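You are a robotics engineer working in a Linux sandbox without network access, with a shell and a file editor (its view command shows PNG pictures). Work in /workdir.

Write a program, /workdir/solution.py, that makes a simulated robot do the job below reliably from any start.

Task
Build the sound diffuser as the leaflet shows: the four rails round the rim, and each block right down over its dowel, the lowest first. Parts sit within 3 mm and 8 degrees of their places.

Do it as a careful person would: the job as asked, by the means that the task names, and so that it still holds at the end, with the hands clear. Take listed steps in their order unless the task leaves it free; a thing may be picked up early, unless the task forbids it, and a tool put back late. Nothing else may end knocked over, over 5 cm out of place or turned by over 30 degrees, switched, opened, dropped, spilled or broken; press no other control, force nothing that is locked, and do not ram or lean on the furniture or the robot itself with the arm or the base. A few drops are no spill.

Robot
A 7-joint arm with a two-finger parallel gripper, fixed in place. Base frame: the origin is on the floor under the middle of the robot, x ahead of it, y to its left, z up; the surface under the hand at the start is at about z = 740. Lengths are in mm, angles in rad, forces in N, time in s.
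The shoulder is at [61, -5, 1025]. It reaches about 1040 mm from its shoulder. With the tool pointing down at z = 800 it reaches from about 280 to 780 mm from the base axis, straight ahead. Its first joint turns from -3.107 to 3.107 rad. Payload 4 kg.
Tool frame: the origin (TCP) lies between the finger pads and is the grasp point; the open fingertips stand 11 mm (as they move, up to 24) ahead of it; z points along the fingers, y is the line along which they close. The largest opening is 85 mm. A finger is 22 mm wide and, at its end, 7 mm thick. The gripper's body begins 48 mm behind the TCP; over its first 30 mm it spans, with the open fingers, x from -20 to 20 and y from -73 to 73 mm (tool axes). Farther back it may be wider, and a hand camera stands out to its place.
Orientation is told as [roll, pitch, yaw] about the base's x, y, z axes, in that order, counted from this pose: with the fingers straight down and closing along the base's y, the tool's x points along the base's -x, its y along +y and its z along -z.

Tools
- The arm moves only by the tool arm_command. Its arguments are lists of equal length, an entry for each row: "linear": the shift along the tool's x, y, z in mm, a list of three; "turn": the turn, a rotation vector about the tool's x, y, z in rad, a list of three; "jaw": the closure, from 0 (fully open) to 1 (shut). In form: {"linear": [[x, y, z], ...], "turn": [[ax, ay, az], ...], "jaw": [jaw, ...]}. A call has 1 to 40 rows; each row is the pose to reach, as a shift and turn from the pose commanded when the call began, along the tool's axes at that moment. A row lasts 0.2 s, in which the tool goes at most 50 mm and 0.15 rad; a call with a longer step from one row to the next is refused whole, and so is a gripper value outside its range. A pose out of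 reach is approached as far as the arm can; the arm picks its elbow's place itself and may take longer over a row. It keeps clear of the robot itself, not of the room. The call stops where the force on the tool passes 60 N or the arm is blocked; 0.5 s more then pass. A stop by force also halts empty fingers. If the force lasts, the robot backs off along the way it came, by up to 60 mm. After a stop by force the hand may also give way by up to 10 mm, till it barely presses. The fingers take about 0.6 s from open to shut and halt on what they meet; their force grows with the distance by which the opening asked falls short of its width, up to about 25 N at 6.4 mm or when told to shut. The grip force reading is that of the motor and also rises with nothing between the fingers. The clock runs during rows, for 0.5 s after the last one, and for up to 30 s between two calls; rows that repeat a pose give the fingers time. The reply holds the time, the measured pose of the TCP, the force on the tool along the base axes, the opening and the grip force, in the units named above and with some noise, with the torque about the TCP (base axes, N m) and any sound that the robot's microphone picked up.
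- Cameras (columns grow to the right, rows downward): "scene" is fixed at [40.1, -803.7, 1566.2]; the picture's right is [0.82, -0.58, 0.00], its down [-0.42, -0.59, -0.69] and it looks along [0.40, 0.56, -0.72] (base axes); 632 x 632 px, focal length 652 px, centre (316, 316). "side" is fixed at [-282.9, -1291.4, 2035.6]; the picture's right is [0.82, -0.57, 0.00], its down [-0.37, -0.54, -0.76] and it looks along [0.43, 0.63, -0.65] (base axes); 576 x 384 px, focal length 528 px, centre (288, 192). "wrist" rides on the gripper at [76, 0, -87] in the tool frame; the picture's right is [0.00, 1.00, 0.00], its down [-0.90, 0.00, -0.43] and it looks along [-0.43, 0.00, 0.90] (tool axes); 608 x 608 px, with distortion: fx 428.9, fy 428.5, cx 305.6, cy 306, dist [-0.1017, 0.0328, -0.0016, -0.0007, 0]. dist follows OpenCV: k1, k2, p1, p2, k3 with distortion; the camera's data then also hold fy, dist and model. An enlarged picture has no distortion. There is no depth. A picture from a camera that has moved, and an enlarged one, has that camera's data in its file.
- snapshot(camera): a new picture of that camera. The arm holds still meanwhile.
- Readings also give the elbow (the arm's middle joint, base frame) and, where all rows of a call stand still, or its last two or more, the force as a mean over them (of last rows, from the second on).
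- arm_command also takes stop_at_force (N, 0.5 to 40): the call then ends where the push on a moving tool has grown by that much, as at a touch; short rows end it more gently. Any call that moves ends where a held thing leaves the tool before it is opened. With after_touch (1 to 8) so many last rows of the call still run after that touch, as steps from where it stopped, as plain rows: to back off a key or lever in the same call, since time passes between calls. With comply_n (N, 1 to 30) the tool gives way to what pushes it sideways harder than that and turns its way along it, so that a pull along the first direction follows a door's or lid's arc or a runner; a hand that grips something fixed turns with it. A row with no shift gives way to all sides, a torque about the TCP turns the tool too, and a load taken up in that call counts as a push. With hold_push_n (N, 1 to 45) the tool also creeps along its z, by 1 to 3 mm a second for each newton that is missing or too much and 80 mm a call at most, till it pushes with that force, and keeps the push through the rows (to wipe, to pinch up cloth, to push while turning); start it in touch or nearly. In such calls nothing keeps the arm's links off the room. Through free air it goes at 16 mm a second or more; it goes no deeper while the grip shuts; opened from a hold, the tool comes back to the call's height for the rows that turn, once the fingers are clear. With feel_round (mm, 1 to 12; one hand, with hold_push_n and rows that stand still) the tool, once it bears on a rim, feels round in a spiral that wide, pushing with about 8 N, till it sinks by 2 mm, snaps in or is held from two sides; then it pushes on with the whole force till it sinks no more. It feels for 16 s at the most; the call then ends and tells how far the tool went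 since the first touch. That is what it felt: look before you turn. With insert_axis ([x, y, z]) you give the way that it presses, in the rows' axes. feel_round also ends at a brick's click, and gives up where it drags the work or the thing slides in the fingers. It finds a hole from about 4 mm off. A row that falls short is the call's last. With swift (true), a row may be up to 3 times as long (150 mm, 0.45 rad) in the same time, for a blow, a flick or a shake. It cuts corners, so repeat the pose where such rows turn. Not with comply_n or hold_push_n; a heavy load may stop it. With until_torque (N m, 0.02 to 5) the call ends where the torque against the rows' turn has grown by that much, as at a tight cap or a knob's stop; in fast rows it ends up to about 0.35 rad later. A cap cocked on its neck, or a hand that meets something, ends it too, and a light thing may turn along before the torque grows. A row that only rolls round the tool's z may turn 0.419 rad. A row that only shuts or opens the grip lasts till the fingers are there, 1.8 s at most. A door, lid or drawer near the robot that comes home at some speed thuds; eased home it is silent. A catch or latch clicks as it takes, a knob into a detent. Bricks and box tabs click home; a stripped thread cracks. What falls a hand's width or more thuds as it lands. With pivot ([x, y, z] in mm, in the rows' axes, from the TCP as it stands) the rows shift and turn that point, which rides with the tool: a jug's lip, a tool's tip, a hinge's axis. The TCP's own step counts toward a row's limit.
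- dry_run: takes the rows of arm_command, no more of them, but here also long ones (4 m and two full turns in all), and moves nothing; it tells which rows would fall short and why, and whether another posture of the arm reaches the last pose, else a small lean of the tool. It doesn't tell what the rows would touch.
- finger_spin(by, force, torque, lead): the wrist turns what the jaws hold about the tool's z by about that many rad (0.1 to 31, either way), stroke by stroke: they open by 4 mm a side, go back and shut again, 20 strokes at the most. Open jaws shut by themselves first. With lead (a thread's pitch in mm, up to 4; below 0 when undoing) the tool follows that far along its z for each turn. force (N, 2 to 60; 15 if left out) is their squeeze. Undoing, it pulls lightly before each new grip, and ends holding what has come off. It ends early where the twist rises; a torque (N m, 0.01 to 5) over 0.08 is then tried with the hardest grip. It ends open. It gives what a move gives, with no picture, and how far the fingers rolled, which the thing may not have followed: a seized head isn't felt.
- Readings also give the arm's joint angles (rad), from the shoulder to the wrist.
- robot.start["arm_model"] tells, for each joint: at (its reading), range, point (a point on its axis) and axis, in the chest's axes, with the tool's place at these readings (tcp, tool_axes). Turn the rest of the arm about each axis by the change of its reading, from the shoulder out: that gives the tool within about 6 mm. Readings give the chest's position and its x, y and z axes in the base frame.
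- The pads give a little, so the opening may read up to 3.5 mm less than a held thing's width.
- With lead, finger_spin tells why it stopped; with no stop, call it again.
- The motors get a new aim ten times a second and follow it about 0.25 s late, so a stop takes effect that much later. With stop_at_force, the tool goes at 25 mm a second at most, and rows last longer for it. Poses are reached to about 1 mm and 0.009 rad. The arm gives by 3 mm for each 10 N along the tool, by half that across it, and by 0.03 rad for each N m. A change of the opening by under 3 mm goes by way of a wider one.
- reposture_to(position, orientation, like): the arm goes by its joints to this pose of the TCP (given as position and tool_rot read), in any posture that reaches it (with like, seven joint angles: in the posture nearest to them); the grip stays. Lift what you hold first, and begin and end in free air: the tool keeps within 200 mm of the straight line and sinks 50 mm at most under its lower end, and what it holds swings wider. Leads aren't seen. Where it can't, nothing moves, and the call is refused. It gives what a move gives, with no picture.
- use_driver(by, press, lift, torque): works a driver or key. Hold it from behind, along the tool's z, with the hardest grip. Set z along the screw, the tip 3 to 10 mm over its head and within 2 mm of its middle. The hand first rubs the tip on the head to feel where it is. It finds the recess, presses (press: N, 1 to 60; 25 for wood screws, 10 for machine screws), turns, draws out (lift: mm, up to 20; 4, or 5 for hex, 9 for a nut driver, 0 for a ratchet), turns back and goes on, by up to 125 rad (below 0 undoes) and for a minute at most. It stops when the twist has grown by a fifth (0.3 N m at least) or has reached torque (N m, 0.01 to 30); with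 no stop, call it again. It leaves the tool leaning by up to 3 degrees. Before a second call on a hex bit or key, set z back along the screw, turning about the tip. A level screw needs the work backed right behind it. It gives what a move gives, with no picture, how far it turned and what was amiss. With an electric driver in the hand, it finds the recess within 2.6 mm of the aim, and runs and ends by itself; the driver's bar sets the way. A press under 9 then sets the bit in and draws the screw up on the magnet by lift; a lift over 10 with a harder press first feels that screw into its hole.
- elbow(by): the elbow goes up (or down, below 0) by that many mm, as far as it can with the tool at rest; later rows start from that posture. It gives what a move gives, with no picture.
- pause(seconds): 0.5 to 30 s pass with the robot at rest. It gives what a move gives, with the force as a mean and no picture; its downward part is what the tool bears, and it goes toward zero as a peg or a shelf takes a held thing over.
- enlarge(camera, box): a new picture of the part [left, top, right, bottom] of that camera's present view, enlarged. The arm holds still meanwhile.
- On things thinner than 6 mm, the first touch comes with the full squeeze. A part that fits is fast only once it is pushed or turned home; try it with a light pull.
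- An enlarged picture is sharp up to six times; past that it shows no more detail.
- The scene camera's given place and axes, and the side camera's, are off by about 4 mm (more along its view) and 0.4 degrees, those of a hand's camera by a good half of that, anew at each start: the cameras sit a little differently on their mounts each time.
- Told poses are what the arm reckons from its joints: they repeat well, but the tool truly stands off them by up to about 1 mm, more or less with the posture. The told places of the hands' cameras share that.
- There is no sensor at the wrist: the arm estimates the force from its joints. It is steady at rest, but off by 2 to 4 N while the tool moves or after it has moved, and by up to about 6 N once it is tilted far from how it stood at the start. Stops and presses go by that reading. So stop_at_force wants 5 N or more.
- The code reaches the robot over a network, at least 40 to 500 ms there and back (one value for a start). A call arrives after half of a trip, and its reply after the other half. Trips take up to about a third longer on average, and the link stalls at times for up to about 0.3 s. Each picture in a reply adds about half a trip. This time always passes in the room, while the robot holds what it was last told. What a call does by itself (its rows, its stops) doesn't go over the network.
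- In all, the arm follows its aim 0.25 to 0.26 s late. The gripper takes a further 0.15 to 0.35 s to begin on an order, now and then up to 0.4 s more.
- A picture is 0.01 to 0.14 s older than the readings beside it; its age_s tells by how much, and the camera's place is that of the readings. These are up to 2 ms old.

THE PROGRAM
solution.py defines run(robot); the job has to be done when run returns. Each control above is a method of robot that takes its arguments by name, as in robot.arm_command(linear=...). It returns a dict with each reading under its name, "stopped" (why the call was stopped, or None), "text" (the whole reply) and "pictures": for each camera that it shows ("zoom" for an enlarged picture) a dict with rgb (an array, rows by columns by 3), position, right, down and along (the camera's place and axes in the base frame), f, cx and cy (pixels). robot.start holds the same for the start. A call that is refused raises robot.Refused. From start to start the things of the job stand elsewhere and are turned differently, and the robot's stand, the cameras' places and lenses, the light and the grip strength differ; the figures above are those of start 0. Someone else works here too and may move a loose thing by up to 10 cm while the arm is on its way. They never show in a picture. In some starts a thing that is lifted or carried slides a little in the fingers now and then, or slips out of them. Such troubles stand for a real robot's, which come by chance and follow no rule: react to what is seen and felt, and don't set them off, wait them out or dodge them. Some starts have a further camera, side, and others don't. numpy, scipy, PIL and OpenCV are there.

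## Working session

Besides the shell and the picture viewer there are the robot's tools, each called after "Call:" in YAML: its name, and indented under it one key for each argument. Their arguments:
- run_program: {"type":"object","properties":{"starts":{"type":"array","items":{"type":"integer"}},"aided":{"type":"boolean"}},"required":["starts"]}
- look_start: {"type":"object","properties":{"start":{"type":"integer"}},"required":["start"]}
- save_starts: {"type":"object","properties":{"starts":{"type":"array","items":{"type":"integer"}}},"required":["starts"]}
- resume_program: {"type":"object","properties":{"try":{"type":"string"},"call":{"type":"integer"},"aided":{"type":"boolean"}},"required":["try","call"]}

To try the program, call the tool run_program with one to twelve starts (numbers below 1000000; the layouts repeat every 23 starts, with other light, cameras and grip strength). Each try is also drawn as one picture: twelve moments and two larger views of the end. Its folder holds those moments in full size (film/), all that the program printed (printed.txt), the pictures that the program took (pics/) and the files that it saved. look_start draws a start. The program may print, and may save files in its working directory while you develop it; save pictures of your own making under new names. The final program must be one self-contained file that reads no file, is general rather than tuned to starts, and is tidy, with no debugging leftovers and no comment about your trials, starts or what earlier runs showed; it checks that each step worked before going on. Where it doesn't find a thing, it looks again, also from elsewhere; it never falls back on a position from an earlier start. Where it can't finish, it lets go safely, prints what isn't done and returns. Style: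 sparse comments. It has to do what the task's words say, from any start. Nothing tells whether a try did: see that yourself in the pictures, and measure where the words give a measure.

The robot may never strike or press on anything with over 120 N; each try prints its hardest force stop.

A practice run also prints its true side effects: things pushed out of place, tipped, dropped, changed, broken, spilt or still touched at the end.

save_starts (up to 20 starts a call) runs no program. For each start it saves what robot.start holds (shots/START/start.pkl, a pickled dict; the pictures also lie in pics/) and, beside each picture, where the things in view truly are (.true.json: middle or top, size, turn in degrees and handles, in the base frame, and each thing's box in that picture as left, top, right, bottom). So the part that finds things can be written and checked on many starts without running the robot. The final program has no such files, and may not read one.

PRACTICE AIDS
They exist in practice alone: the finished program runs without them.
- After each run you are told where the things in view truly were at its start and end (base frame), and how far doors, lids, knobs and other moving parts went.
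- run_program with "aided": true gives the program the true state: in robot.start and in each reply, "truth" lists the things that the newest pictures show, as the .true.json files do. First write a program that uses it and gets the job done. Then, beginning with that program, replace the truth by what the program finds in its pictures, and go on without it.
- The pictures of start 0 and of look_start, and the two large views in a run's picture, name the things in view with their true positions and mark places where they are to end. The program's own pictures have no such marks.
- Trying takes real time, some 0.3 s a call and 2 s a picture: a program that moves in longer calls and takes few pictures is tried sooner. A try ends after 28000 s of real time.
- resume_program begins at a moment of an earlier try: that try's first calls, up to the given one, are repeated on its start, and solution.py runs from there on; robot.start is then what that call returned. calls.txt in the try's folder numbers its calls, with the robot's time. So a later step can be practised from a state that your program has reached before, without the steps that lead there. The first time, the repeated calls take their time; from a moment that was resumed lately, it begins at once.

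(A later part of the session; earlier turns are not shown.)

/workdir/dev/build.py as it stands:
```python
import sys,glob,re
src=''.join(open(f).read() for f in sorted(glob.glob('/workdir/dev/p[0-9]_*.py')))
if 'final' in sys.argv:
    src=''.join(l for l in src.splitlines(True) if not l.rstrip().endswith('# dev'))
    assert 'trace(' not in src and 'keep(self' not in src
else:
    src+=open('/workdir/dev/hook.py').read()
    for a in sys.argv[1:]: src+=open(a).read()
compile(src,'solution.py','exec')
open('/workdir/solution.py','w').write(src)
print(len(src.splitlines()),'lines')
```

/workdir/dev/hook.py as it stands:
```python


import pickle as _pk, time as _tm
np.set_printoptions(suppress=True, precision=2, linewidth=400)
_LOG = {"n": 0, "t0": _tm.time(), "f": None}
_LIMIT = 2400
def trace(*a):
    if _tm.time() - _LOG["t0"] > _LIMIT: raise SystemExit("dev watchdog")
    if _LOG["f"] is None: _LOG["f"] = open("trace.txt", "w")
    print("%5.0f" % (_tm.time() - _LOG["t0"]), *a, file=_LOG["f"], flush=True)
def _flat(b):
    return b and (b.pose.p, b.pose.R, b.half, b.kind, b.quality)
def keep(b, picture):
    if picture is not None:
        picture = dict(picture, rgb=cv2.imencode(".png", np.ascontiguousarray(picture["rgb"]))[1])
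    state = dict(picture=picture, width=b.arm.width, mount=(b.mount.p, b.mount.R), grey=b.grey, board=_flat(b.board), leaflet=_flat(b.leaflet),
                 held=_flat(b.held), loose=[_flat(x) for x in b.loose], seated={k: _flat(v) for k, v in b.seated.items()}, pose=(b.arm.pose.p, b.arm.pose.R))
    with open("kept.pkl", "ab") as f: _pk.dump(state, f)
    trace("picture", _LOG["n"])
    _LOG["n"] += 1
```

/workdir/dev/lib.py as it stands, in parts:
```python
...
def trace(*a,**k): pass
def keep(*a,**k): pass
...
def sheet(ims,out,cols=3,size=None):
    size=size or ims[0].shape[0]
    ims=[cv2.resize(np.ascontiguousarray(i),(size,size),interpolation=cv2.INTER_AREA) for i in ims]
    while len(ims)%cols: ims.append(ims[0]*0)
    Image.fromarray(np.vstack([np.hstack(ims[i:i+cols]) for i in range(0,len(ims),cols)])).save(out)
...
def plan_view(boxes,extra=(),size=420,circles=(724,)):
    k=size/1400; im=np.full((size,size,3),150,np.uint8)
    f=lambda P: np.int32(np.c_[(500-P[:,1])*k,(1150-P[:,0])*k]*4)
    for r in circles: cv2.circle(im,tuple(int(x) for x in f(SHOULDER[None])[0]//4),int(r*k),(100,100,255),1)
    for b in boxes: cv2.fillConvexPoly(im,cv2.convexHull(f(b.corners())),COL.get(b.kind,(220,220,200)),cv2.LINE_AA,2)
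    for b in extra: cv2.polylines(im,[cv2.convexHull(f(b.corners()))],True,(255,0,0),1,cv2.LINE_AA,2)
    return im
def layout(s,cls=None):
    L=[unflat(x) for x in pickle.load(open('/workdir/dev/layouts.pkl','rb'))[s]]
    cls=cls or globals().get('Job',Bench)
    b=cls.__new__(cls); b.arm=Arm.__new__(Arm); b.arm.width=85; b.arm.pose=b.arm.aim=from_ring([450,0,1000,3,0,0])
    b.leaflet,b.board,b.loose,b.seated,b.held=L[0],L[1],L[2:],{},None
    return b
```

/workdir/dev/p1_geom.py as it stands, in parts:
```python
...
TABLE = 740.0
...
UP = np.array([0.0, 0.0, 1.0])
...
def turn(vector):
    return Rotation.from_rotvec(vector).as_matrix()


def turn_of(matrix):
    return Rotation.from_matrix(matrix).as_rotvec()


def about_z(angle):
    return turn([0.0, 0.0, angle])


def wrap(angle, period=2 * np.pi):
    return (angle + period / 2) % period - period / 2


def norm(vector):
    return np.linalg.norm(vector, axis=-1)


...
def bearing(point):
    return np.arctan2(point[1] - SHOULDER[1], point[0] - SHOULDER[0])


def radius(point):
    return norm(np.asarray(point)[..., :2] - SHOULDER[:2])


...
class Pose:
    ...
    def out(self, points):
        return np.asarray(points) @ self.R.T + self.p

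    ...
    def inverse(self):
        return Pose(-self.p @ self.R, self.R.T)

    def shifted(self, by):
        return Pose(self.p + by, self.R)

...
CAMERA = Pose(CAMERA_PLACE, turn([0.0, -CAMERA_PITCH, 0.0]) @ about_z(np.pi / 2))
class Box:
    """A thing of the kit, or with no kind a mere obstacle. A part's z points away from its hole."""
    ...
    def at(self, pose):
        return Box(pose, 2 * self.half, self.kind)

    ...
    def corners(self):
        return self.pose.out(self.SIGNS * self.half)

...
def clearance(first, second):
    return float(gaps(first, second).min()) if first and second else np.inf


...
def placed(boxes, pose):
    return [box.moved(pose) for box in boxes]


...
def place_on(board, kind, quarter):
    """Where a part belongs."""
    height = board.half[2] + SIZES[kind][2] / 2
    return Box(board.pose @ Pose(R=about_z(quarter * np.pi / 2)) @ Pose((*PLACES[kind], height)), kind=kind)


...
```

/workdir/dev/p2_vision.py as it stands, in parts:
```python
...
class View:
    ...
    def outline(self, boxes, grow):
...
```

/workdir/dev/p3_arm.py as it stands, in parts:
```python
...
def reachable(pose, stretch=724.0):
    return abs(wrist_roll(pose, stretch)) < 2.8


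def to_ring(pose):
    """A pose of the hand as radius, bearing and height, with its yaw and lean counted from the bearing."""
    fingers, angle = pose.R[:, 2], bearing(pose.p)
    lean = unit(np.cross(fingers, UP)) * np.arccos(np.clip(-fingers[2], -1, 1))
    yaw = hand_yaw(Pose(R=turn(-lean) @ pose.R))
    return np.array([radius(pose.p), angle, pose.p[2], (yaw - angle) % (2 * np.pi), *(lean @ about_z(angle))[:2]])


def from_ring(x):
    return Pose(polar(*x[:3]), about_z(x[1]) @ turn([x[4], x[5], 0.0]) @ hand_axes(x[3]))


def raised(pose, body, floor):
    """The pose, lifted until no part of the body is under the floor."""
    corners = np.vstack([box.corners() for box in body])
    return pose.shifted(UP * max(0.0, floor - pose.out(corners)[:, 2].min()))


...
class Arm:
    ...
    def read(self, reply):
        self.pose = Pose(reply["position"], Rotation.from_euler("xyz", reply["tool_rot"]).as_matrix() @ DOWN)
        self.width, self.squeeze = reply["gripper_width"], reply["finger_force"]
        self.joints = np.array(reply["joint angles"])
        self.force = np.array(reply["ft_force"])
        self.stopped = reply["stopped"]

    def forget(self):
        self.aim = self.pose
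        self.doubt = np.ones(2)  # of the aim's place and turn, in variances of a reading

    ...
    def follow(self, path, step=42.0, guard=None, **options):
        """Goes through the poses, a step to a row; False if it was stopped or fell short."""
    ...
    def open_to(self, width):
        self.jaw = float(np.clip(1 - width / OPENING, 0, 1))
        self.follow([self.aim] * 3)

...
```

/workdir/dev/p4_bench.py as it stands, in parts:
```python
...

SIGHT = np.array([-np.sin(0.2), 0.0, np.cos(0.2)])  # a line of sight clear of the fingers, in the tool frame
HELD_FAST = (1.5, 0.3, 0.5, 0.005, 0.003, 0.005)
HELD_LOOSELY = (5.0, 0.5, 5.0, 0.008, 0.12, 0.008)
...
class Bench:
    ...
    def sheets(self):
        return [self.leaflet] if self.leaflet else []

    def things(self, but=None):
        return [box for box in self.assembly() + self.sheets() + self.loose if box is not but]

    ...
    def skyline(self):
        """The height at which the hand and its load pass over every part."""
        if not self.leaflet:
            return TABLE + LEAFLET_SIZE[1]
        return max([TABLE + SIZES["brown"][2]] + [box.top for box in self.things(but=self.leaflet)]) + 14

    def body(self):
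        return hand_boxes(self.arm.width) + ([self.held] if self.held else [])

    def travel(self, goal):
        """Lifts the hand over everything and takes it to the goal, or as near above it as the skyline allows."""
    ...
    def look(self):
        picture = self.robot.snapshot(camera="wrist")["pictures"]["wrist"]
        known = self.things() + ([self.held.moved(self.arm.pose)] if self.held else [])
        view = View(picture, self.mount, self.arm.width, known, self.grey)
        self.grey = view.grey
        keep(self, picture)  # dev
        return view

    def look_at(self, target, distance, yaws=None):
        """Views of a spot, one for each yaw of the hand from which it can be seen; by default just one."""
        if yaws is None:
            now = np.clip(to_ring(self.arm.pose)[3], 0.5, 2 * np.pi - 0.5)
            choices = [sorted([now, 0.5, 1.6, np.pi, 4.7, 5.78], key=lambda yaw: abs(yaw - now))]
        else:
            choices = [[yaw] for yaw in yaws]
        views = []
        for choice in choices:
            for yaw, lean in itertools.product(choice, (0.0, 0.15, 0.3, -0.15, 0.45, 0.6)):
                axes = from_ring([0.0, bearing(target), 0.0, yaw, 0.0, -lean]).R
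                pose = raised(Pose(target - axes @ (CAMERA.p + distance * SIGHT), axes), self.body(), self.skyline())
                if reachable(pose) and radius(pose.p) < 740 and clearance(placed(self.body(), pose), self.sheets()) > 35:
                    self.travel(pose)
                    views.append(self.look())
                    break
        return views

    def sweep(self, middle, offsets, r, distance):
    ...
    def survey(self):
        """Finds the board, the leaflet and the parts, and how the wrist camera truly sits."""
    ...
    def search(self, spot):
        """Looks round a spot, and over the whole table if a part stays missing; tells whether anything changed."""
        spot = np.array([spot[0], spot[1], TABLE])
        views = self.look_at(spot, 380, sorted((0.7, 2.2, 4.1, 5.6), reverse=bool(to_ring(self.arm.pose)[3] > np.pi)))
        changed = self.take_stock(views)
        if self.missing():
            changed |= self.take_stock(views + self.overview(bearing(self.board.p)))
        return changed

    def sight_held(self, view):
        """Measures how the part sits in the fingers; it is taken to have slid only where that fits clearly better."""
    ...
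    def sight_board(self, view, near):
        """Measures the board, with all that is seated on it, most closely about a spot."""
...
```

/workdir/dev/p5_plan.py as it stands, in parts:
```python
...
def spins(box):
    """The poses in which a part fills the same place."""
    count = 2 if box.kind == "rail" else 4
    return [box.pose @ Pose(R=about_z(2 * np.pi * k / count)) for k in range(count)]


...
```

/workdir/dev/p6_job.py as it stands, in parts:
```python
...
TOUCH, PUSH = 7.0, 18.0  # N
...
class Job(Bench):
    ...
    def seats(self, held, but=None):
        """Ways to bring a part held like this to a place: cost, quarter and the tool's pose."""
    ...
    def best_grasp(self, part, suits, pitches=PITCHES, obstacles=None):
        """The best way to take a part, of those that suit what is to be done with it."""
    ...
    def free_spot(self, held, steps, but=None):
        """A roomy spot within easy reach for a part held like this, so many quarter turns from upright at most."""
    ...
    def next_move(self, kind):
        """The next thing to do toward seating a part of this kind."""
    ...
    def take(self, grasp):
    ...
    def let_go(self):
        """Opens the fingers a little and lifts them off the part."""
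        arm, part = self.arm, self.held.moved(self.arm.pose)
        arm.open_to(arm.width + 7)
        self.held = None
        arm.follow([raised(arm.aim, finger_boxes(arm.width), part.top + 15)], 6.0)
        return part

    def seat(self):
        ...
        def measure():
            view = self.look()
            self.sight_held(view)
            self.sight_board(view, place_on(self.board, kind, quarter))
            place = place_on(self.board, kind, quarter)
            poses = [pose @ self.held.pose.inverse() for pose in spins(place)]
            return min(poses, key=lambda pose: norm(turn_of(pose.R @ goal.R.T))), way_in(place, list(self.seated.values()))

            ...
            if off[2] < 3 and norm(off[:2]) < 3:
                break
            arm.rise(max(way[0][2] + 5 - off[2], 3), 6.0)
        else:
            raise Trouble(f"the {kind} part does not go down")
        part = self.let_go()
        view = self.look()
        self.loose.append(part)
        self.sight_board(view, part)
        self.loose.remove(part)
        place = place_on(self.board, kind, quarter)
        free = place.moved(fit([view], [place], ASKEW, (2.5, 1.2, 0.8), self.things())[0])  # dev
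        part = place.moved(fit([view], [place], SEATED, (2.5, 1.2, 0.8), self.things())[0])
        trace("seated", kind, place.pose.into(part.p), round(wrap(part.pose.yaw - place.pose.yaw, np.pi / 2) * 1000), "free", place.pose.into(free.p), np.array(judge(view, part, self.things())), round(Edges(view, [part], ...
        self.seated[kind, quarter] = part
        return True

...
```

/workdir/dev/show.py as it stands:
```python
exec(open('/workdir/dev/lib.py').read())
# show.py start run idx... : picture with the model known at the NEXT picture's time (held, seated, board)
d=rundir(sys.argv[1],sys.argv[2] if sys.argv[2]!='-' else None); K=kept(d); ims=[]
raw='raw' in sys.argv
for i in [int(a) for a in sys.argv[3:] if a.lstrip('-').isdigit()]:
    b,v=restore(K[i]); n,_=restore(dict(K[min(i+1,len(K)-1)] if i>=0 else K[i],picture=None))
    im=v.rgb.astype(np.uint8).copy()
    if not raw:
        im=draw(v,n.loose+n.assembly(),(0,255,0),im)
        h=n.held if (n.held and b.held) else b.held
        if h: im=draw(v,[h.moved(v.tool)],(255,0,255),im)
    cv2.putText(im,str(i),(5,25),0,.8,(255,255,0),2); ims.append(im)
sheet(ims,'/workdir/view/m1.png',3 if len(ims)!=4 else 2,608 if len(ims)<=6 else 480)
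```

```bash
cd /workdir; python3 - <<'E'
import re
p='dev/p6_job.py'; s=open(p).read()
s=s.replace("self.sight_board(view, place_on(self.board, kind, quarter))","self.sight_board(view, place_on(self.board, kind, quarter).p)")
s=s.replace("self.sight_board(view, part)","self.sight_board(view, part.p)")
open(p,'w').write(s)
p='dev/p4_bench.py'; s=open(p).read()
s=s.replace('''SIGHT = np.array([-np.sin(0.2), 0.0, np.cos(0.2)])  # a line of sight clear of the fingers, in the tool frame
''','')
s=s.replace('''    def look_at(self, target, distance, yaws=None):
        """Views of a spot, one for each yaw of the hand from which it can be seen; by default just one."""
        if yaws is None:
            now = np.clip(to_ring(self.arm.pose)[3], 0.5, 2 * np.pi - 0.5)
            choices = [sorted([now, 0.5, 1.6, np.pi, 4.7, 5.78], key=lambda yaw: abs(yaw - now))]
        else:
            choices = [[yaw] for yaw in yaws]
        views = []
        for choice in choices:
            for yaw, lean in itertools.product(choice, (0.0, 0.15, 0.3, -0.15, 0.45, 0.6)):
                axes = from_ring([0.0, bearing(target), 0.0, yaw, 0.0, -lean]).R
                pose = raised(Pose(target - axes @ (CAMERA.p + distance * SIGHT), axes), self.body(), self.skyline())
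                if reachable(pose) and radius(pose.p) < 740 and clearance(placed(self.body(), pose), self.sheets()) > 35:
                    self.travel(pose)
                    views.append(self.look())
                    break
        return views
''','''    def look_at(self, target, distance, yaws, slant=0.2):
        """Views of a spot, one for each yaw of the hand from which it can be seen."""
        sight = CAMERA.p + distance * np.array([-np.sin(slant), 0.0, np.cos(slant)])
        views = []
        for yaw in sorted(yaws, reverse=bool(to_ring(self.arm.pose)[3] > np.pi)):
            for lean in (0.0, 0.15, 0.3, -0.15, 0.45, 0.6):
                axes = from_ring([0.0, bearing(target), 0.0, yaw, 0.0, -lean]).R
                pose = raised(Pose(target - axes @ sight, axes), self.body(), self.skyline())
                if reachable(pose) and radius(pose.p) < 740 and clearance(placed(self.body(), pose), self.sheets()) > 35:
                    self.travel(pose)
                    views.append(self.look())
                    break
        return views
''')
s=s.replace("views = self.look_at(spot, 380, sorted((0.7, 2.2, 4.1, 5.6), reverse=bool(to_ring(self.arm.pose)[3] > np.pi)))","views = self.look_at(spot, 380, (0.7, 2.2, 4.1, 5.6))")
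open(p,'w').write(s)
E
cat > dev/x_exp1.py <<'E'

def prep(robot):
    job = Job(robot); job.survey(); job.checked = False
    job.outline = cv2.convexHull(np.float32(np.vstack([box.corners() for box in job.things(but=job.leaflet)])[:, :2]))
    return job
def grab(job, kind):
    gs=[g for g in (job.best_grasp(p, job.fits_a_place) for p in job.loose if p.kind==kind) if g]
    g=min(gs,key=lambda g:g.cost)
    for _ in range(2):
        if job.take(g): return g
def insertion(job):
    arm=job.arm
    for kind in ("brown","white"):
        grab(job,kind)
        _,q,goal=min(job.seats(job.held),key=lambda s:s[0])
        def measure(goal):
            v=job.look(); job.sight_held(v); job.sight_board(v,place_on(job.board,kind,q).p)
            return min((p@job.held.pose.inverse() for p in spins(place_on(job.board,kind,q))),key=lambda p:norm(turn_of(p.R@goal.R.T)))
        job.travel(goal); goal=measure(goal); arm.follow([Pose((*goal.p[:2],arm.aim.p[2]),goal.R),goal.shifted(20*UP)],8.0,TOUCH)
        for name in (("plain","spiral","wide","hop") if kind=="brown" else ("spiral","wide")):
            for e in (0.9,1.5):
                goal=measure(goal); res=[]
                for a in (0.3,1.9,3.4,5.0):
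                    g=goal.shifted((e*np.cos(a),e*np.sin(a),0))
                    arm.follow([g.shifted(15*UP)],3.0)
                    if name=="plain": way=[UP*-2.5]
                    elif name=="spiral": way=[11*UP]+[np.array([r*np.cos(1.1*k),r*np.sin(1.1*k),10.3-.4*k]) for k in range(15) for r in [min(1.2,.3+.2*k)]]+[UP*3,UP*-2.5]
                    elif name=="wide": way=[11*UP]+[np.array([r*np.cos(.9*k),r*np.sin(.9*k),10-.3*k]) for k in range(20) for r in [min(1.8,.3+.2*k)]]+[UP*3,UP*-2.5]
                    else: way=[UP*-2.5]
                    arm.follow([g.shifted(o) for o in way],1.8,14.0)
                    n=0
                    if name=="hop":
                        for n in range(1,7):
                            if arm.pose.p[2]-goal.p[2]<3: n-=1; break
                            o=1.1*np.array([np.cos(2.4*n),np.sin(2.4*n),0])
                            arm.follow([arm.aim.shifted(3.5*UP),g.shifted(o+12*UP),g.shifted(o+12*UP),g.shifted(o-2.5*UP)],1.8,14.0)
                    res.append((round(arm.pose.p[2]-goal.p[2],1),n))
                    arm.follow([Pose((*arm.aim.p[:2],goal.p[2]+18),goal.R)],5.0)
                trace("RESULT",kind,name,e,res)
        goal=measure(goal); arm.follow([goal.shifted(15*UP),goal.shifted(-2*UP)],1.8,14.0)
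        job.seated[kind,q]=job.let_go()
def drops(job):
    arm=job.arm
    todo=[("brown",0,0,0),("teal",0,0,0),("orange",.9,0,0),("white",1.0,0,0),("rail",0,.8,0),("white",0,0,1),("orange",.3,0,1),("rail",0,0,1),("teal",.5,.2,1),("white",.7,.5,0)]
    for k,(kind,pitch,roll,onboard) in enumerate(todo):
        job.checked=True; job.undisturbed=lambda part: True
        try:
            grab(job,kind)
            spot=job.free_spot(job.held,0)
            if onboard: spot=spot.at(Pose(job.board.pose.out([(50,50,20),(-50,-40,20),(0,-60,20),(50,-30,20)][k-5]),spot.pose.R))
            g=spot.pose@job.held.pose.inverse()
            for s in (1,-1):
                t=Pose(g.p,g.R@turn([s*roll,s*pitch,0]))
                t=raised(t,job.body(),job.skyline())
                if reachable(t): break
            job.travel(t)
            d=about_z(bearing(t.p))@(0,1,0)
            arm.follow([t.shifted(-70*d)])
            rows=[arm.aim.inverse()@t.shifted((-70+38*i)*d) for i in range(1,5)]
            arm.read(job.robot.arm_command(linear=[r.p.tolist() for r in rows],turn=[turn_of(r.R).tolist() for r in rows],jaw=[0.0]*4)); arm.jaw=0.0; arm.forget()
            job.held=None
            trace("DROPPED",kind,t.p,arm.stopped)
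            if not onboard: job.loose.append(Box(Pose((*t.p[:2],TABLE+5)),(130,130,10)))
            job.look_at(np.r_[t.p[:2],TABLE+15],330,(0.7,2.2,4.1,5.6),0.5)
        except (Trouble,ValueError,AttributeError) as e:
            trace("FAILED",e); job.held=None; arm.open_to(85)
def run(robot):
    job=prep(robot)
    if abs(robot.start["position"][0]-441)<.5: insertion(job)
    else: drops(job)
    keep(job,None)
E
python3 dev/build.py dev/x_exp1.py; python3 - <<'E'
exec(open('/workdir/dev/lib.py').read())
sheet([plan_view(layout(s).things()) for s in (9,12,19,13,14,18)],'/workdir/view/m1.png',3)
E
```

```text
1748 lines
```

View /workdir/view/m1.png

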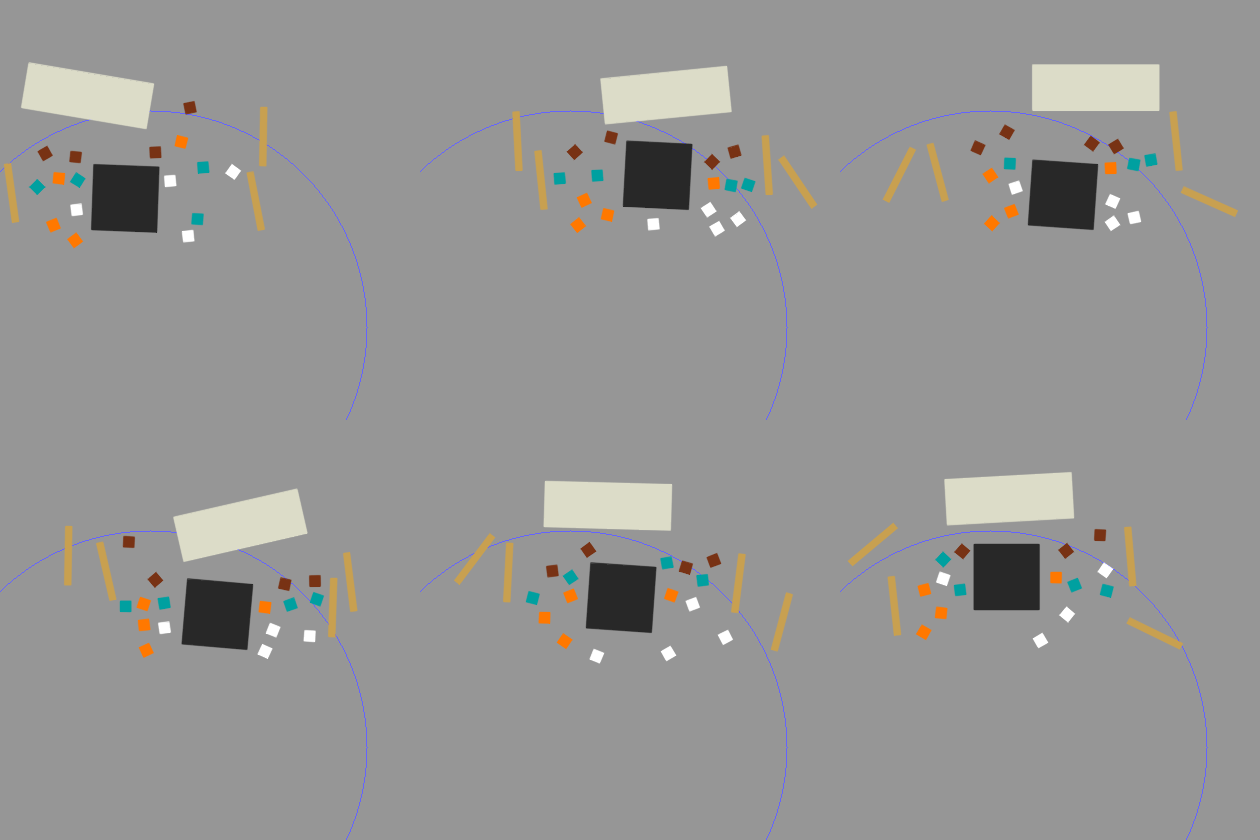

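Call:
run_program:
  starts: [0,9]

```text
start 0: the program ran to its end; ended at 491 s after 228 calls; force stops 0; side effects: none; picture: runs/014_start0/film.png
truly, at the start (base frame, mm): dowel board middle [477.0, -146.0, 755.0], turned 96.0 degrees; frame rail middle [535.0, -617.0, 751.0], turned 9.0 degrees; frame rail middle [473.0, -506.0, 751.0], turned -4.0 degrees; frame rail middle [543.0, 257.0, 751.0], turned 1.0 degrees; frame rail middle [604.0, 344.0, 751.0], turned 6.0 degrees; white block middle [531.0, -315.0, 752.0], turned -71.0 degrees; white block middle [430.0, -382.0, 752.0], turned -106.0 degrees; white block middle [451.0, 40.0, 752.0], turned 52.0 degrees; white block middle [364.0, -392.0, 752.0], turned -101.0 degrees; orange block middle [392.0, 81.0, 765.0], turned -98.0 degrees; orange block middle [629.0, -171.0, 765.0], turned -83.0 degrees; orange block middle [540.0, 155.0, 765.0], turned -83.0 degrees; orange block middle [465.0, 120.0, 765.0], turned -157.0 degrees; teal block middle [677.0, -337.0, 777.0], turned -46.0 degrees; teal block middle [522.0, 50.0, 777.0], turned 138.0 degrees; teal block middle [640.0, -454.0, 777.0], turned -93.0 degrees
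truly, at the end (base frame, mm): dowel board middle [469.0, -145.0, 755.0], turned 97.0 degrees; frame rail middle [535.0, -617.0, 751.0], turned 9.0 degrees; frame rail middle [473.0, -506.0, 751.0], turned -4.0 degrees; frame rail middle [543.0, 257.0, 751.0], turned 1.0 degrees; frame rail middle [604.0, 344.0, 751.0], turned 6.0 degrees; white block middle [531.0, -315.0, 752.0], turned -71.0 degrees; white block middle [430.0, -382.0, 752.0], turned -106.0 degrees; white block middle [451.0, 40.0, 752.0], turned 52.0 degrees; white block middle [465.0, -110.0, 772.0], turned 7.0 degrees; orange block middle [392.0, 81.0, 765.0], turned -98.0 degrees; orange block middle [629.0, -171.0, 765.0], turned -83.0 degrees; orange block middle [540.0, 155.0, 765.0], turned -83.0 degrees; orange block middle [465.0, 120.0, 765.0], turned -157.0 degrees; teal block middle [677.0, -337.0, 777.0], turned -46.0 degrees; teal block middle [522.0, 50.0, 777.0], turned 138.0 degrees; teal block middle [640.0, -454.0, 777.0], turned -93.0 degrees

start 9: the program ran to its end; ended at 439 s after 215 calls; force stops 0; side effects: none; picture: runs/014_start9/film.png
truly, at the start (base frame, mm): dowel board middle [490.0, 84.0, 755.0], turned -2.0 degrees; frame rail middle [696.0, -376.0, 751.0], turned -1.0 degrees; frame rail middle [481.0, -351.0, 751.0], turned 11.0 degrees; frame rail middle [508.0, 463.0, 751.0], turned 8.0 degrees; frame rail middle [535.0, 582.0, 751.0], turned -146.0 degrees; white block middle [548.0, -66.0, 752.0], turned -85.0 degrees; white block middle [364.0, -126.0, 752.0], turned -84.0 degrees; white block middle [452.0, 246.0, 752.0], turned -83.0 degrees; white block middle [578.0, -276.0, 752.0], turned -125.0 degrees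; orange block middle [401.0, 323.0, 765.0], turned -68.0 degrees; orange block middle [678.0, -103.0, 765.0], turned -103.0 degrees; orange block middle [557.0, 305.0, 765.0], turned -96.0 degrees; orange block middle [350.0, 251.0, 765.0], turned -54.0 degrees; teal block middle [421.0, -157.0, 777.0], turned -94.0 degrees; teal block middle [551.0, 242.0, 777.0], turned 148.0 degrees; teal block middle [593.0, -176.0, 777.0], turned -85.0 degrees
truly, at the end (base frame, mm): dowel board middle [490.0, 84.0, 755.0], turned -2.0 degrees; frame rail middle [696.0, -376.0, 751.0], turned -1.0 degrees; frame rail middle [405.0, -336.0, 751.0], turned 10.0 degrees; frame rail middle [508.0, 463.0, 751.0], turned 8.0 degrees; frame rail middle [535.0, 582.0, 751.0], turned -146.0 degrees; white block middle [462.0, -200.0, 752.0], turned -107.0 degrees; white block middle [364.0, -126.0, 752.0], turned -84.0 degrees; white block middle [353.0, 68.0, 752.0], turned 36.0 degrees; white block middle [749.0, 304.0, 752.0], turned -179.0 degrees; orange block middle [344.0, 352.0, 757.0], turned 2.0 degrees; orange block middle [678.0, -103.0, 765.0], turned -103.0 degrees; orange block middle [557.0, 305.0, 765.0], turned -96.0 degrees; orange block middle [445.0, -86.0, 757.0], turned 96.0 degrees; teal block middle [710.0, -246.0, 777.0], turned -62.0 degrees; teal block middle [551.0, 242.0, 777.0], turned 148.0 degrees; teal block middle [593.0, -176.0, 777.0], turned -85.0 degrees
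```

```bash
cd /workdir; grep "RESULT\|board \|held " runs/014_start0/trace.txt | cut -c1-200; grep "DROPPED\|FAILED" -A0 runs/014_start9/trace.txt | cut -c1-220;  grep -A12 "DROPPED" runs/014_start9/trace.txt | grep "DROPPED\|picture" | awk '{printf "%s ", ($2=="picture")?$3:"\n"$3}'
```

```text
   30 mount [-0.58  2.81 -3.76] [-0.06  0.33  0.95] board [ 478.31 -144.15  749.92] 0.10472026160950004 0.8906542056074767 4
   70 mount [-1.63  1.67 -4.15] [ 0.11 -0.43  0.4 ] board [ 477.17 -145.99  749.92] 0.10542962446307809 0.8905534748231377 6
   74 take brown [651.9 101.1 790. ] ring [600.47   0.17 840.34   1.61   0.     0.  ] held [ 0.    0.   50.34] open 50.0 0.0
   99 held brown 0.84 0.84 shift [-0.58  0.2  -0.05] [-2.8   4.52 -2.03]
   99 board 0.84 (0, 0) shift [-0.12 -0.33 -0.46] [-1.75  0.54  0.72]
  106 held brown 0.85 0.85 shift [0.02 0.14 0.12] [-3.79 -0.12 -0.95]
  106 board 0.9 (0, 0) shift [-0.28  0.11 -0.05] [-0.05 -0.2   0.46]
  127 RESULT brown plain 0.9 [(np.float64(0.1), 0), (np.float64(0.3), 0), (np.float64(0.3), 0), (np.float64(0.2), 0)]
  128 held brown 0.81 0.81 shift [ 0.07 -0.01 -0.11] [-0.4  -1.02  0.02]
  128 board 0.91 (0, 0) shift [-0.33  0.13 -0.12] [-0.06 -0.32  0.23]
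  147 RESULT brown plain 1.5 [(np.float64(0.3), 0), (np.float64(0.3), 0), (np.float64(0.2), 0), (np.float64(8.4), 0)]
  148 held brown 0.83 0.83 shift [-0.67 -0.14  0.3 ] [ 4.18 -4.7   1.19]
  148 board 0.91 (0, 0) shift [-0.93  0.64 -0.02] [-0.3  -0.08  4.38]
  180 RESULT brown spiral 0.9 [(np.float64(-0.1), 0), (np.float64(0.0), 0), (np.float64(0.0), 0), (np.float64(0.0), 0)]
  182 held brown 0.82 0.82 shift [ 0.16 -0.01 -0.22] [ 1.36 -1.71  2.09]
  182 board 0.92 (0, 0) shift [-0.18  0.19  0.17] [-0.   -0.22  0.74]
  212 RESULT brown spiral 1.5 [(np.float64(0.1), 0), (np.float64(-0.1), 0), (np.float64(-0.1), 0), (np.float64(-0.1), 0)]
  213 held brown 0.82 0.82 shift [ 0.04 -0.04 -0.05] [ 0.13 -3.    1.25]
  213 board 0.88 (0, 0) shift [-0.39  0.38  0.13] [ 0.49 -0.11  3.06]
  249 RESULT brown wide 0.9 [(np.float64(-0.2), 0), (np.float64(-0.2), 0), (np.float64(-0.1), 0), (np.float64(-0.3), 0)]
  250 held brown 0.83 0.83 shift [ 0.06 -0.04 -0.14] [ 0.63 -1.45  1.33]
  251 board 0.88 (0, 0) shift [-0.29  0.54 -0.31] [-0.45  0.04  1.38]
  290 RESULT brown wide 1.5 [(np.float64(0.3), 0), (np.float64(0.6), 0), (np.float64(0.4), 0), (np.float64(0.6), 0)]
  292 held brown 0.82 0.82 shift [ 0.1   0.02 -0.21] [-0.75  0.15  2.51]
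  292 board 0.89 (0, 0) shift [-0.58 -0.01  0.17] [0.27 0.2  1.09]
  314 RESULT brown hop 0.9 [(np.float64(0.4), 0), (np.float64(0.3), 0), (np.float64(0.2), 0), (np.float64(0.6), 0)]
  315 held brown 0.8 0.8 shift [ 0.08  0.01 -0.06] [-0.8  -0.61  1.2 ]
  315 board 0.88 (0, 0) shift [-0.4   0.78 -0.07] [-0.13 -0.12  3.18]
  339 RESULT brown hop 1.5 [(np.float64(0.4), 0), (np.float64(0.5), 0), (np.float64(0.5), 0), (np.float64(0.4), 1)]
  340 held brown 0.82 0.82 shift [-0.82 -0.08  0.43] [ 4.67 -9.44 -1.84]
  340 board 0.91 (-2, 0) shift [-2.15 -0.02  0.14] [-0.46  0.37  1.89]
  345 take white [ 364.52 -391.47  752.5 ] ring [495.97  -0.91 769.34   3.83   0.     0.  ] held [ 0.    0.   16.84] open 50.0 0.5
  369 held white 0.89 0.89 shift [0.06 0.07 0.4 ] [ 0.54  1.78 -2.61]
  369 board 0.85 (0, 0) shift [1.36 0.41 0.68] [ 0.57 -0.31 -0.12]
  377 held white 0.94 0.94 shift [ 0.04  0.03 -0.16] [ 1.15  1.04 -2.51]
  377 board 0.93 (0, 0) shift [-0.31 -0.16 -0.07] [ 2.16  1.15 -0.79]
  417 RESULT white spiral 0.9 [(np.float64(0.1), 0), (np.float64(0.0), 0), (np.float64(0.0), 0), (np.float64(0.0), 0)]
  418 held white 0.94 0.94 shift [ 0.01  0.02 -0.02] [ 0.38  0.76 -1.29]
  418 board 0.92 (0, 0) shift [-0.14 -0.74  0.08] [1.16 0.3  0.27]
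  458 RESULT white spiral 1.5 [(np.float64(-0.3), 0), (np.float64(0.0), 0), (np.float64(-0.2), 0), (np.float64(9.7), 0)]
  460 held white 0.94 0.94 shift [-0.01  0.01 -0.01] [-0.05  0.67 -0.66]
  460 board 0.91 (0, 0) shift [-1.51  0.25  0.  ] [-0.29 -0.26  8.09]
  506 RESULT white wide 0.9 [(np.float64(-0.0), 0), (np.float64(-0.0), 0), (np.float64(-0.0), 0), (np.float64(-0.0), 0)]
  508 held white 0.94 0.94 shift [-0.01  0.01 -0.  ] [-0.33  0.74 -0.17]
  508 board 0.91 (0, 0) shift [ 0.2  -0.01 -0.09] [0.6  0.22 0.04]
  548 RESULT white wide 1.5 [(np.float64(0.1), 0), (np.float64(0.1), 0), (np.float64(0.1), 0), (np.float64(9.2), 0)]
  549 held white 0.94 0.94 shift [ 0.    0.   -0.01] [-0.14  0.78 -0.03]
  549 board 0.92 (0, 0) shift [-1.59  0.54 -0.13] [-0.79  0.05  5.4 ]
   94 DROPPED brown [ 380.49 -263.65  954.34] None
--
  130 DROPPED teal [ 708.37 -250.28  929.34] None
--
  167 DROPPED orange [386.74 358.42 898.61] None
--
  207 DROPPED white [ 491.42 -127.98  884.16] None
--
  232 FAILED the hand met something on its way down
--
  258 DROPPED white [441.9  134.9  883.34] None
--
  297 DROPPED orange [529.15  32.49 907.11] None
--
  321 FAILED the hand met something on its way down
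--
  340 DROPPED teal [521.87 132.73 930.01] None
--
  379 DROPPED white [679.62 227.31 891.11] None

brown 15 16 17 18 
teal 19 20 21 22 
orange 23 24 25 26 
white 27 28 29 30 
white 31 32 33 34 
orange 35 36 37 38 
teal 39 40 41 42 
white 43 44 45 46 47 
```

```bash
cd /workdir; python3 dev/show.py 9 014 15 17 19 23 24 25 26 27 29 raw; cp view/m1.png view/m2.png; python3 dev/show.py 9 014 31 33 35 36 37 39 41 43 45 raw
```

```text
(no output)
```

View /workdir/view/m2.png

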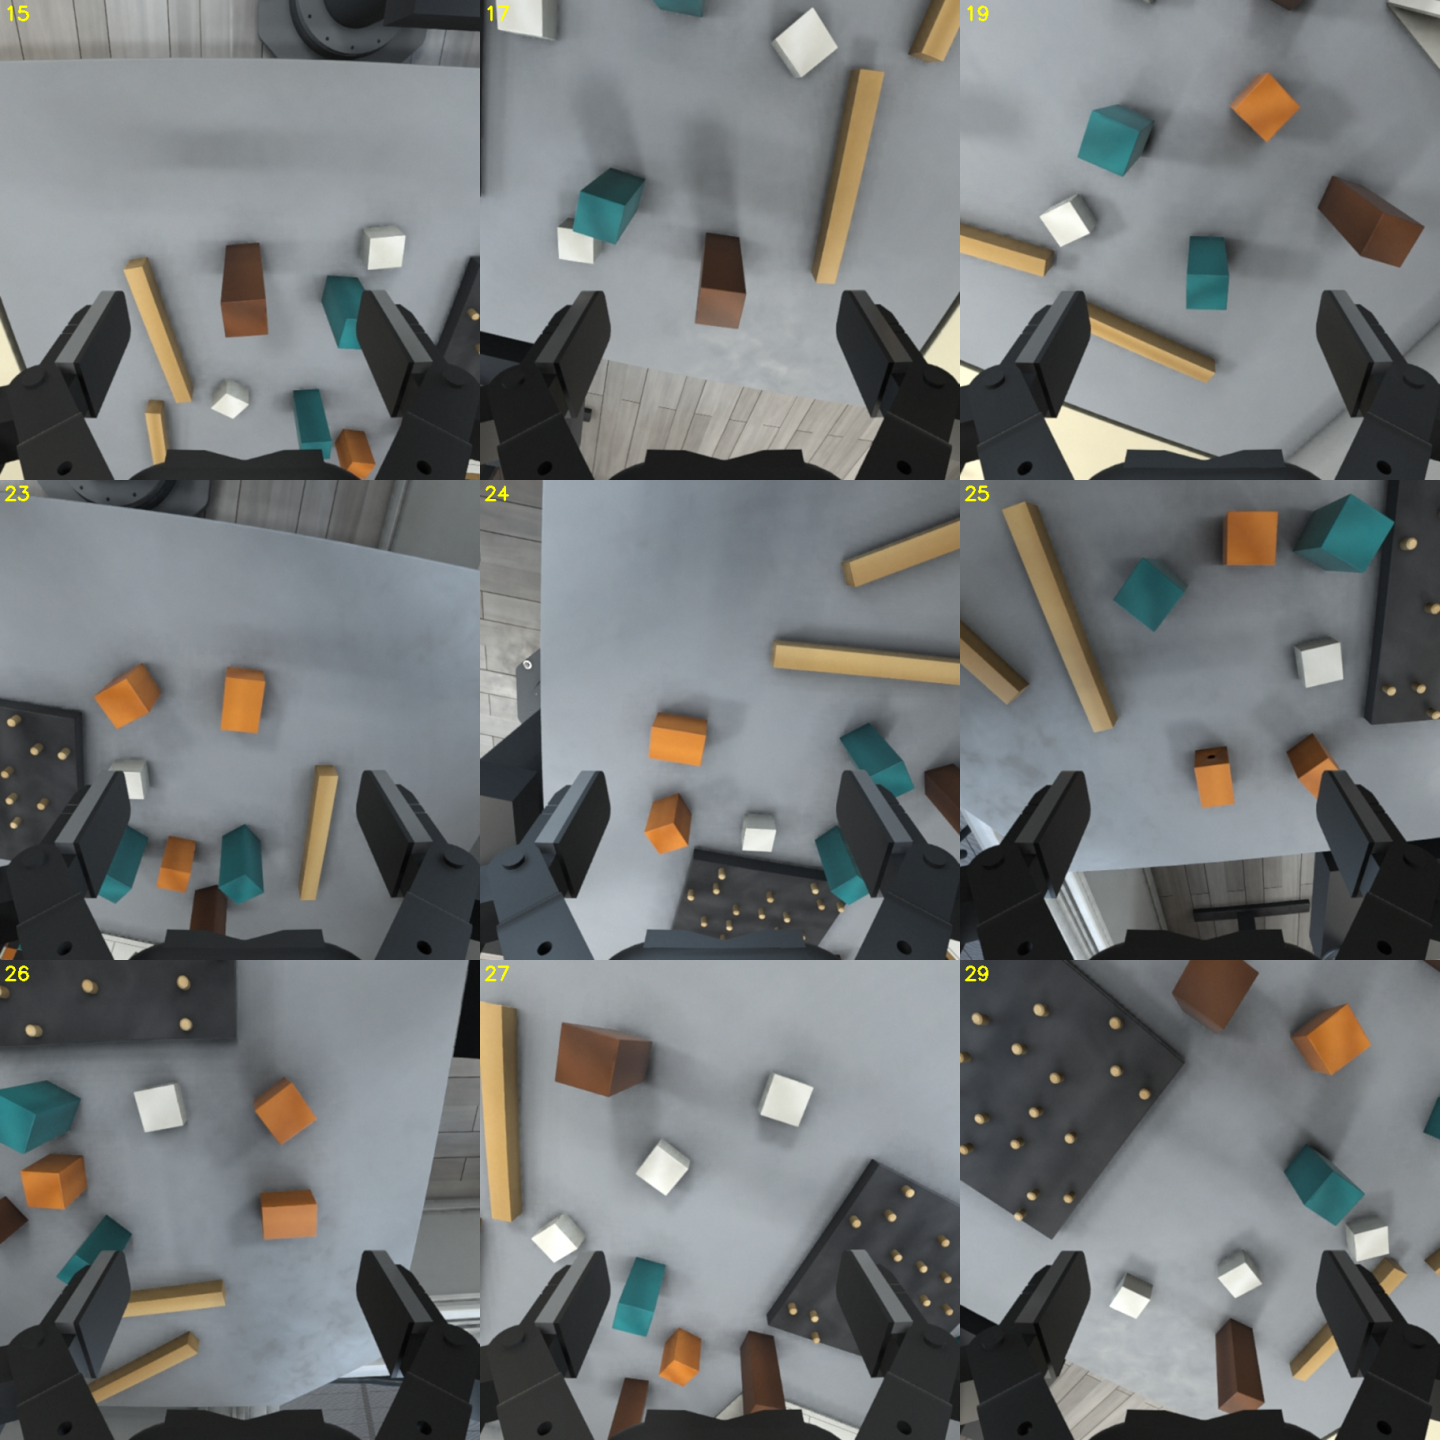

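View /workdir/view/m1.png

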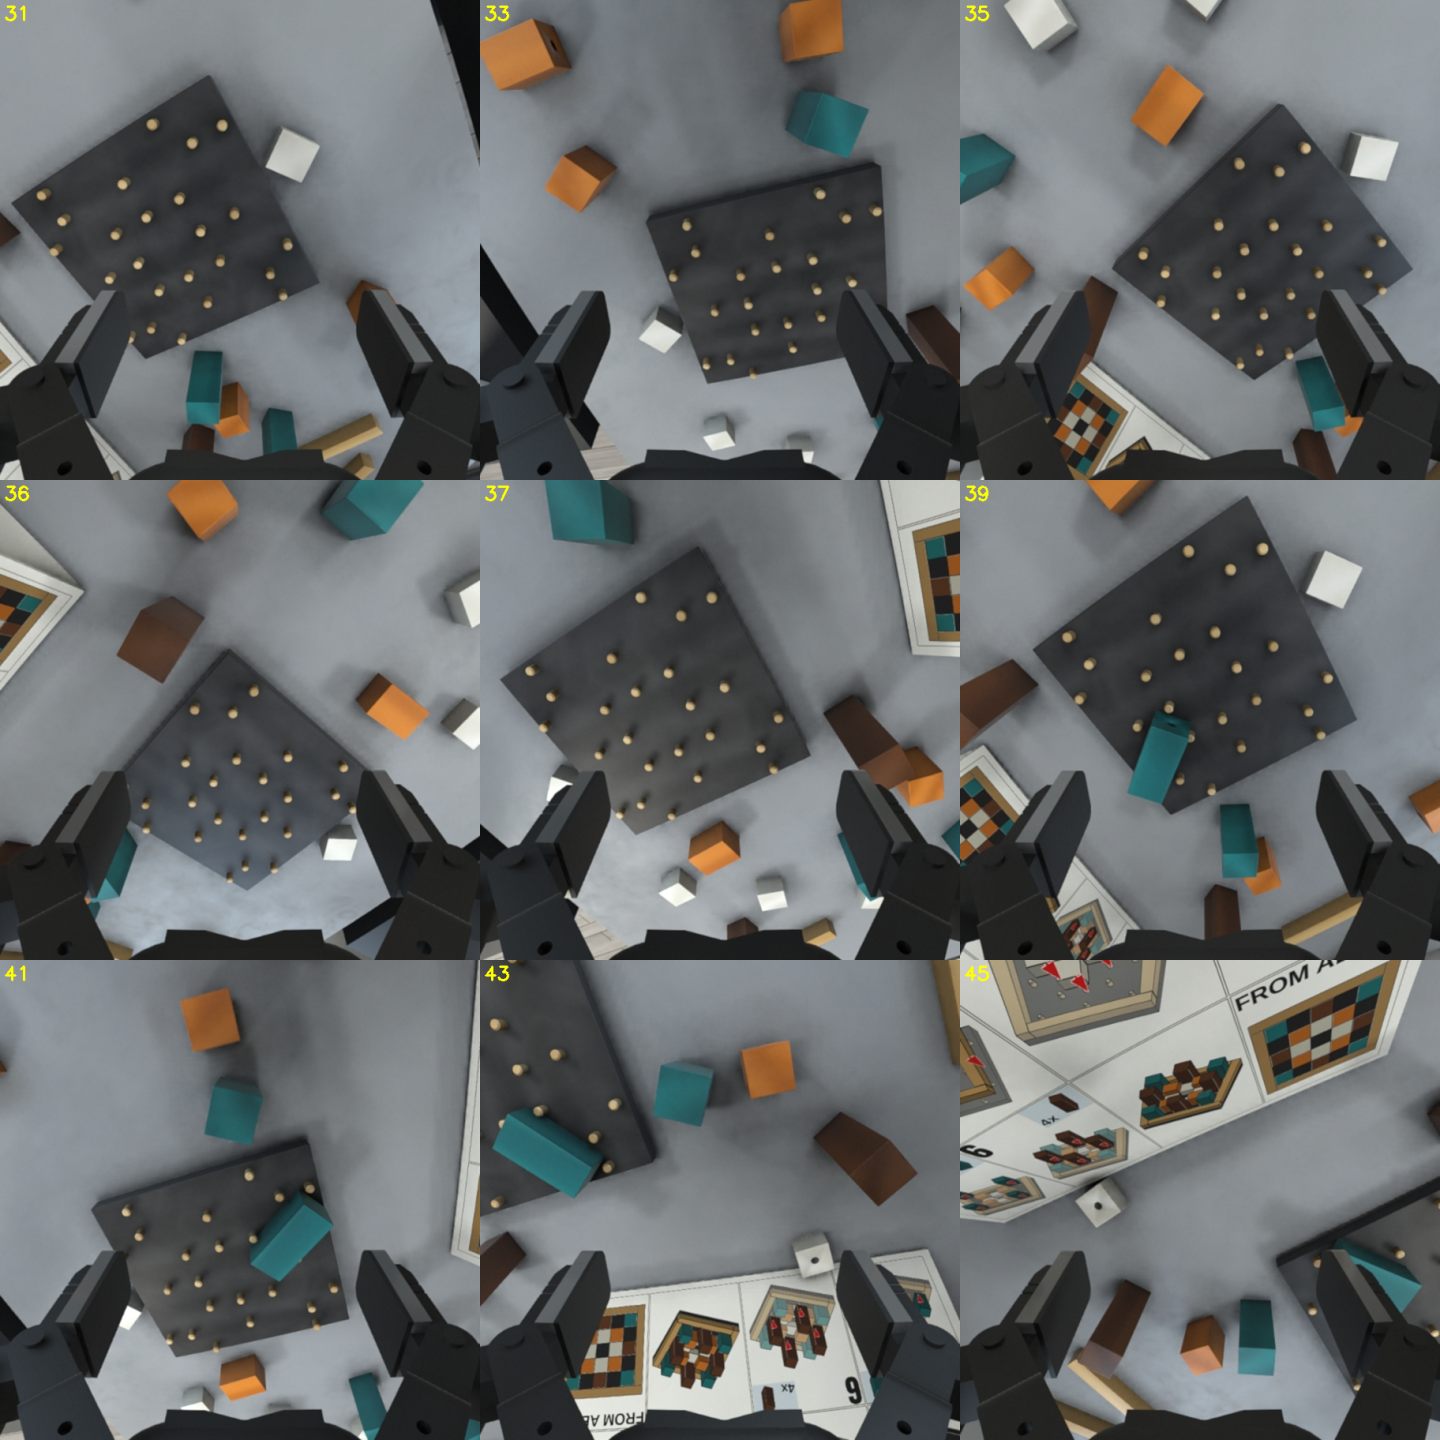

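```bash
cd /workdir; cat > dev/t17.py <<'E'
exec(open('/workdir/dev/t7.py').read().split("if __name__")[0])
ims=[]
for s in (12,19,13):
    b=prep(s); t=time.time()
    ims.append(plan_view(b.things(),size=480))
    try:
        for _ in range(12):
            if not any(p.kind=='rail' for p in b.loose): break
            b.next_move('rail')()
    except Trouble as e: print(e)
    print(s,round(time.time()-t),b.notes)
    for p in b.loose:
        if p.kind=='rail': print(p.p,radius(p.p),np.degrees(wrap(p.pose.yaw-bearing(p.p),np.pi)))
    im=plan_view(b.things(),size=480); k=480/1400; P=b.outline[:,0]
    cv2.polylines(im,[np.int32(np.c_[(500-P[:,1])*k,(1150-P[:,0])*k])],True,(255,255,0),1)
    ims.append(im)
sheet(ims[0::2]+ims[1::2],'/workdir/view/m1.png',3)
E
python3 dev/t17.py
```

```text
no rail part can be taken
12 16 ['t22/-9/c2.3', '[move teal 760>520 room 70 s0]', 'b29/-17/c2.5', '[move brown 802>625 room 71 s0]', '[PULL 850>827 d30 a4 tilt42]', 'r36/-5/c5.0']
[ 544. -758.  751.] 899.3442055186657 -88.55914412618645
no rail part can be taken
19 10 ['r36/60/c7.9', 't22/-9/c1.9', '[move teal 773>520 room 228 s0]']
[ 681. -619.  751.] 876.8135491653856 50.907587532533896
13 17 ['b29/-17/c2.5', '[move brown 780>555 room 106 s0]', '[move teal 743>590 room 68 s0]', '[PULL 864>840 d30 a4 tilt38]', '[PULL 840>817 d30 a0 tilt33]', 'r36/-5/c5.0', '[move rail 817>695 room 25 s0]']
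```

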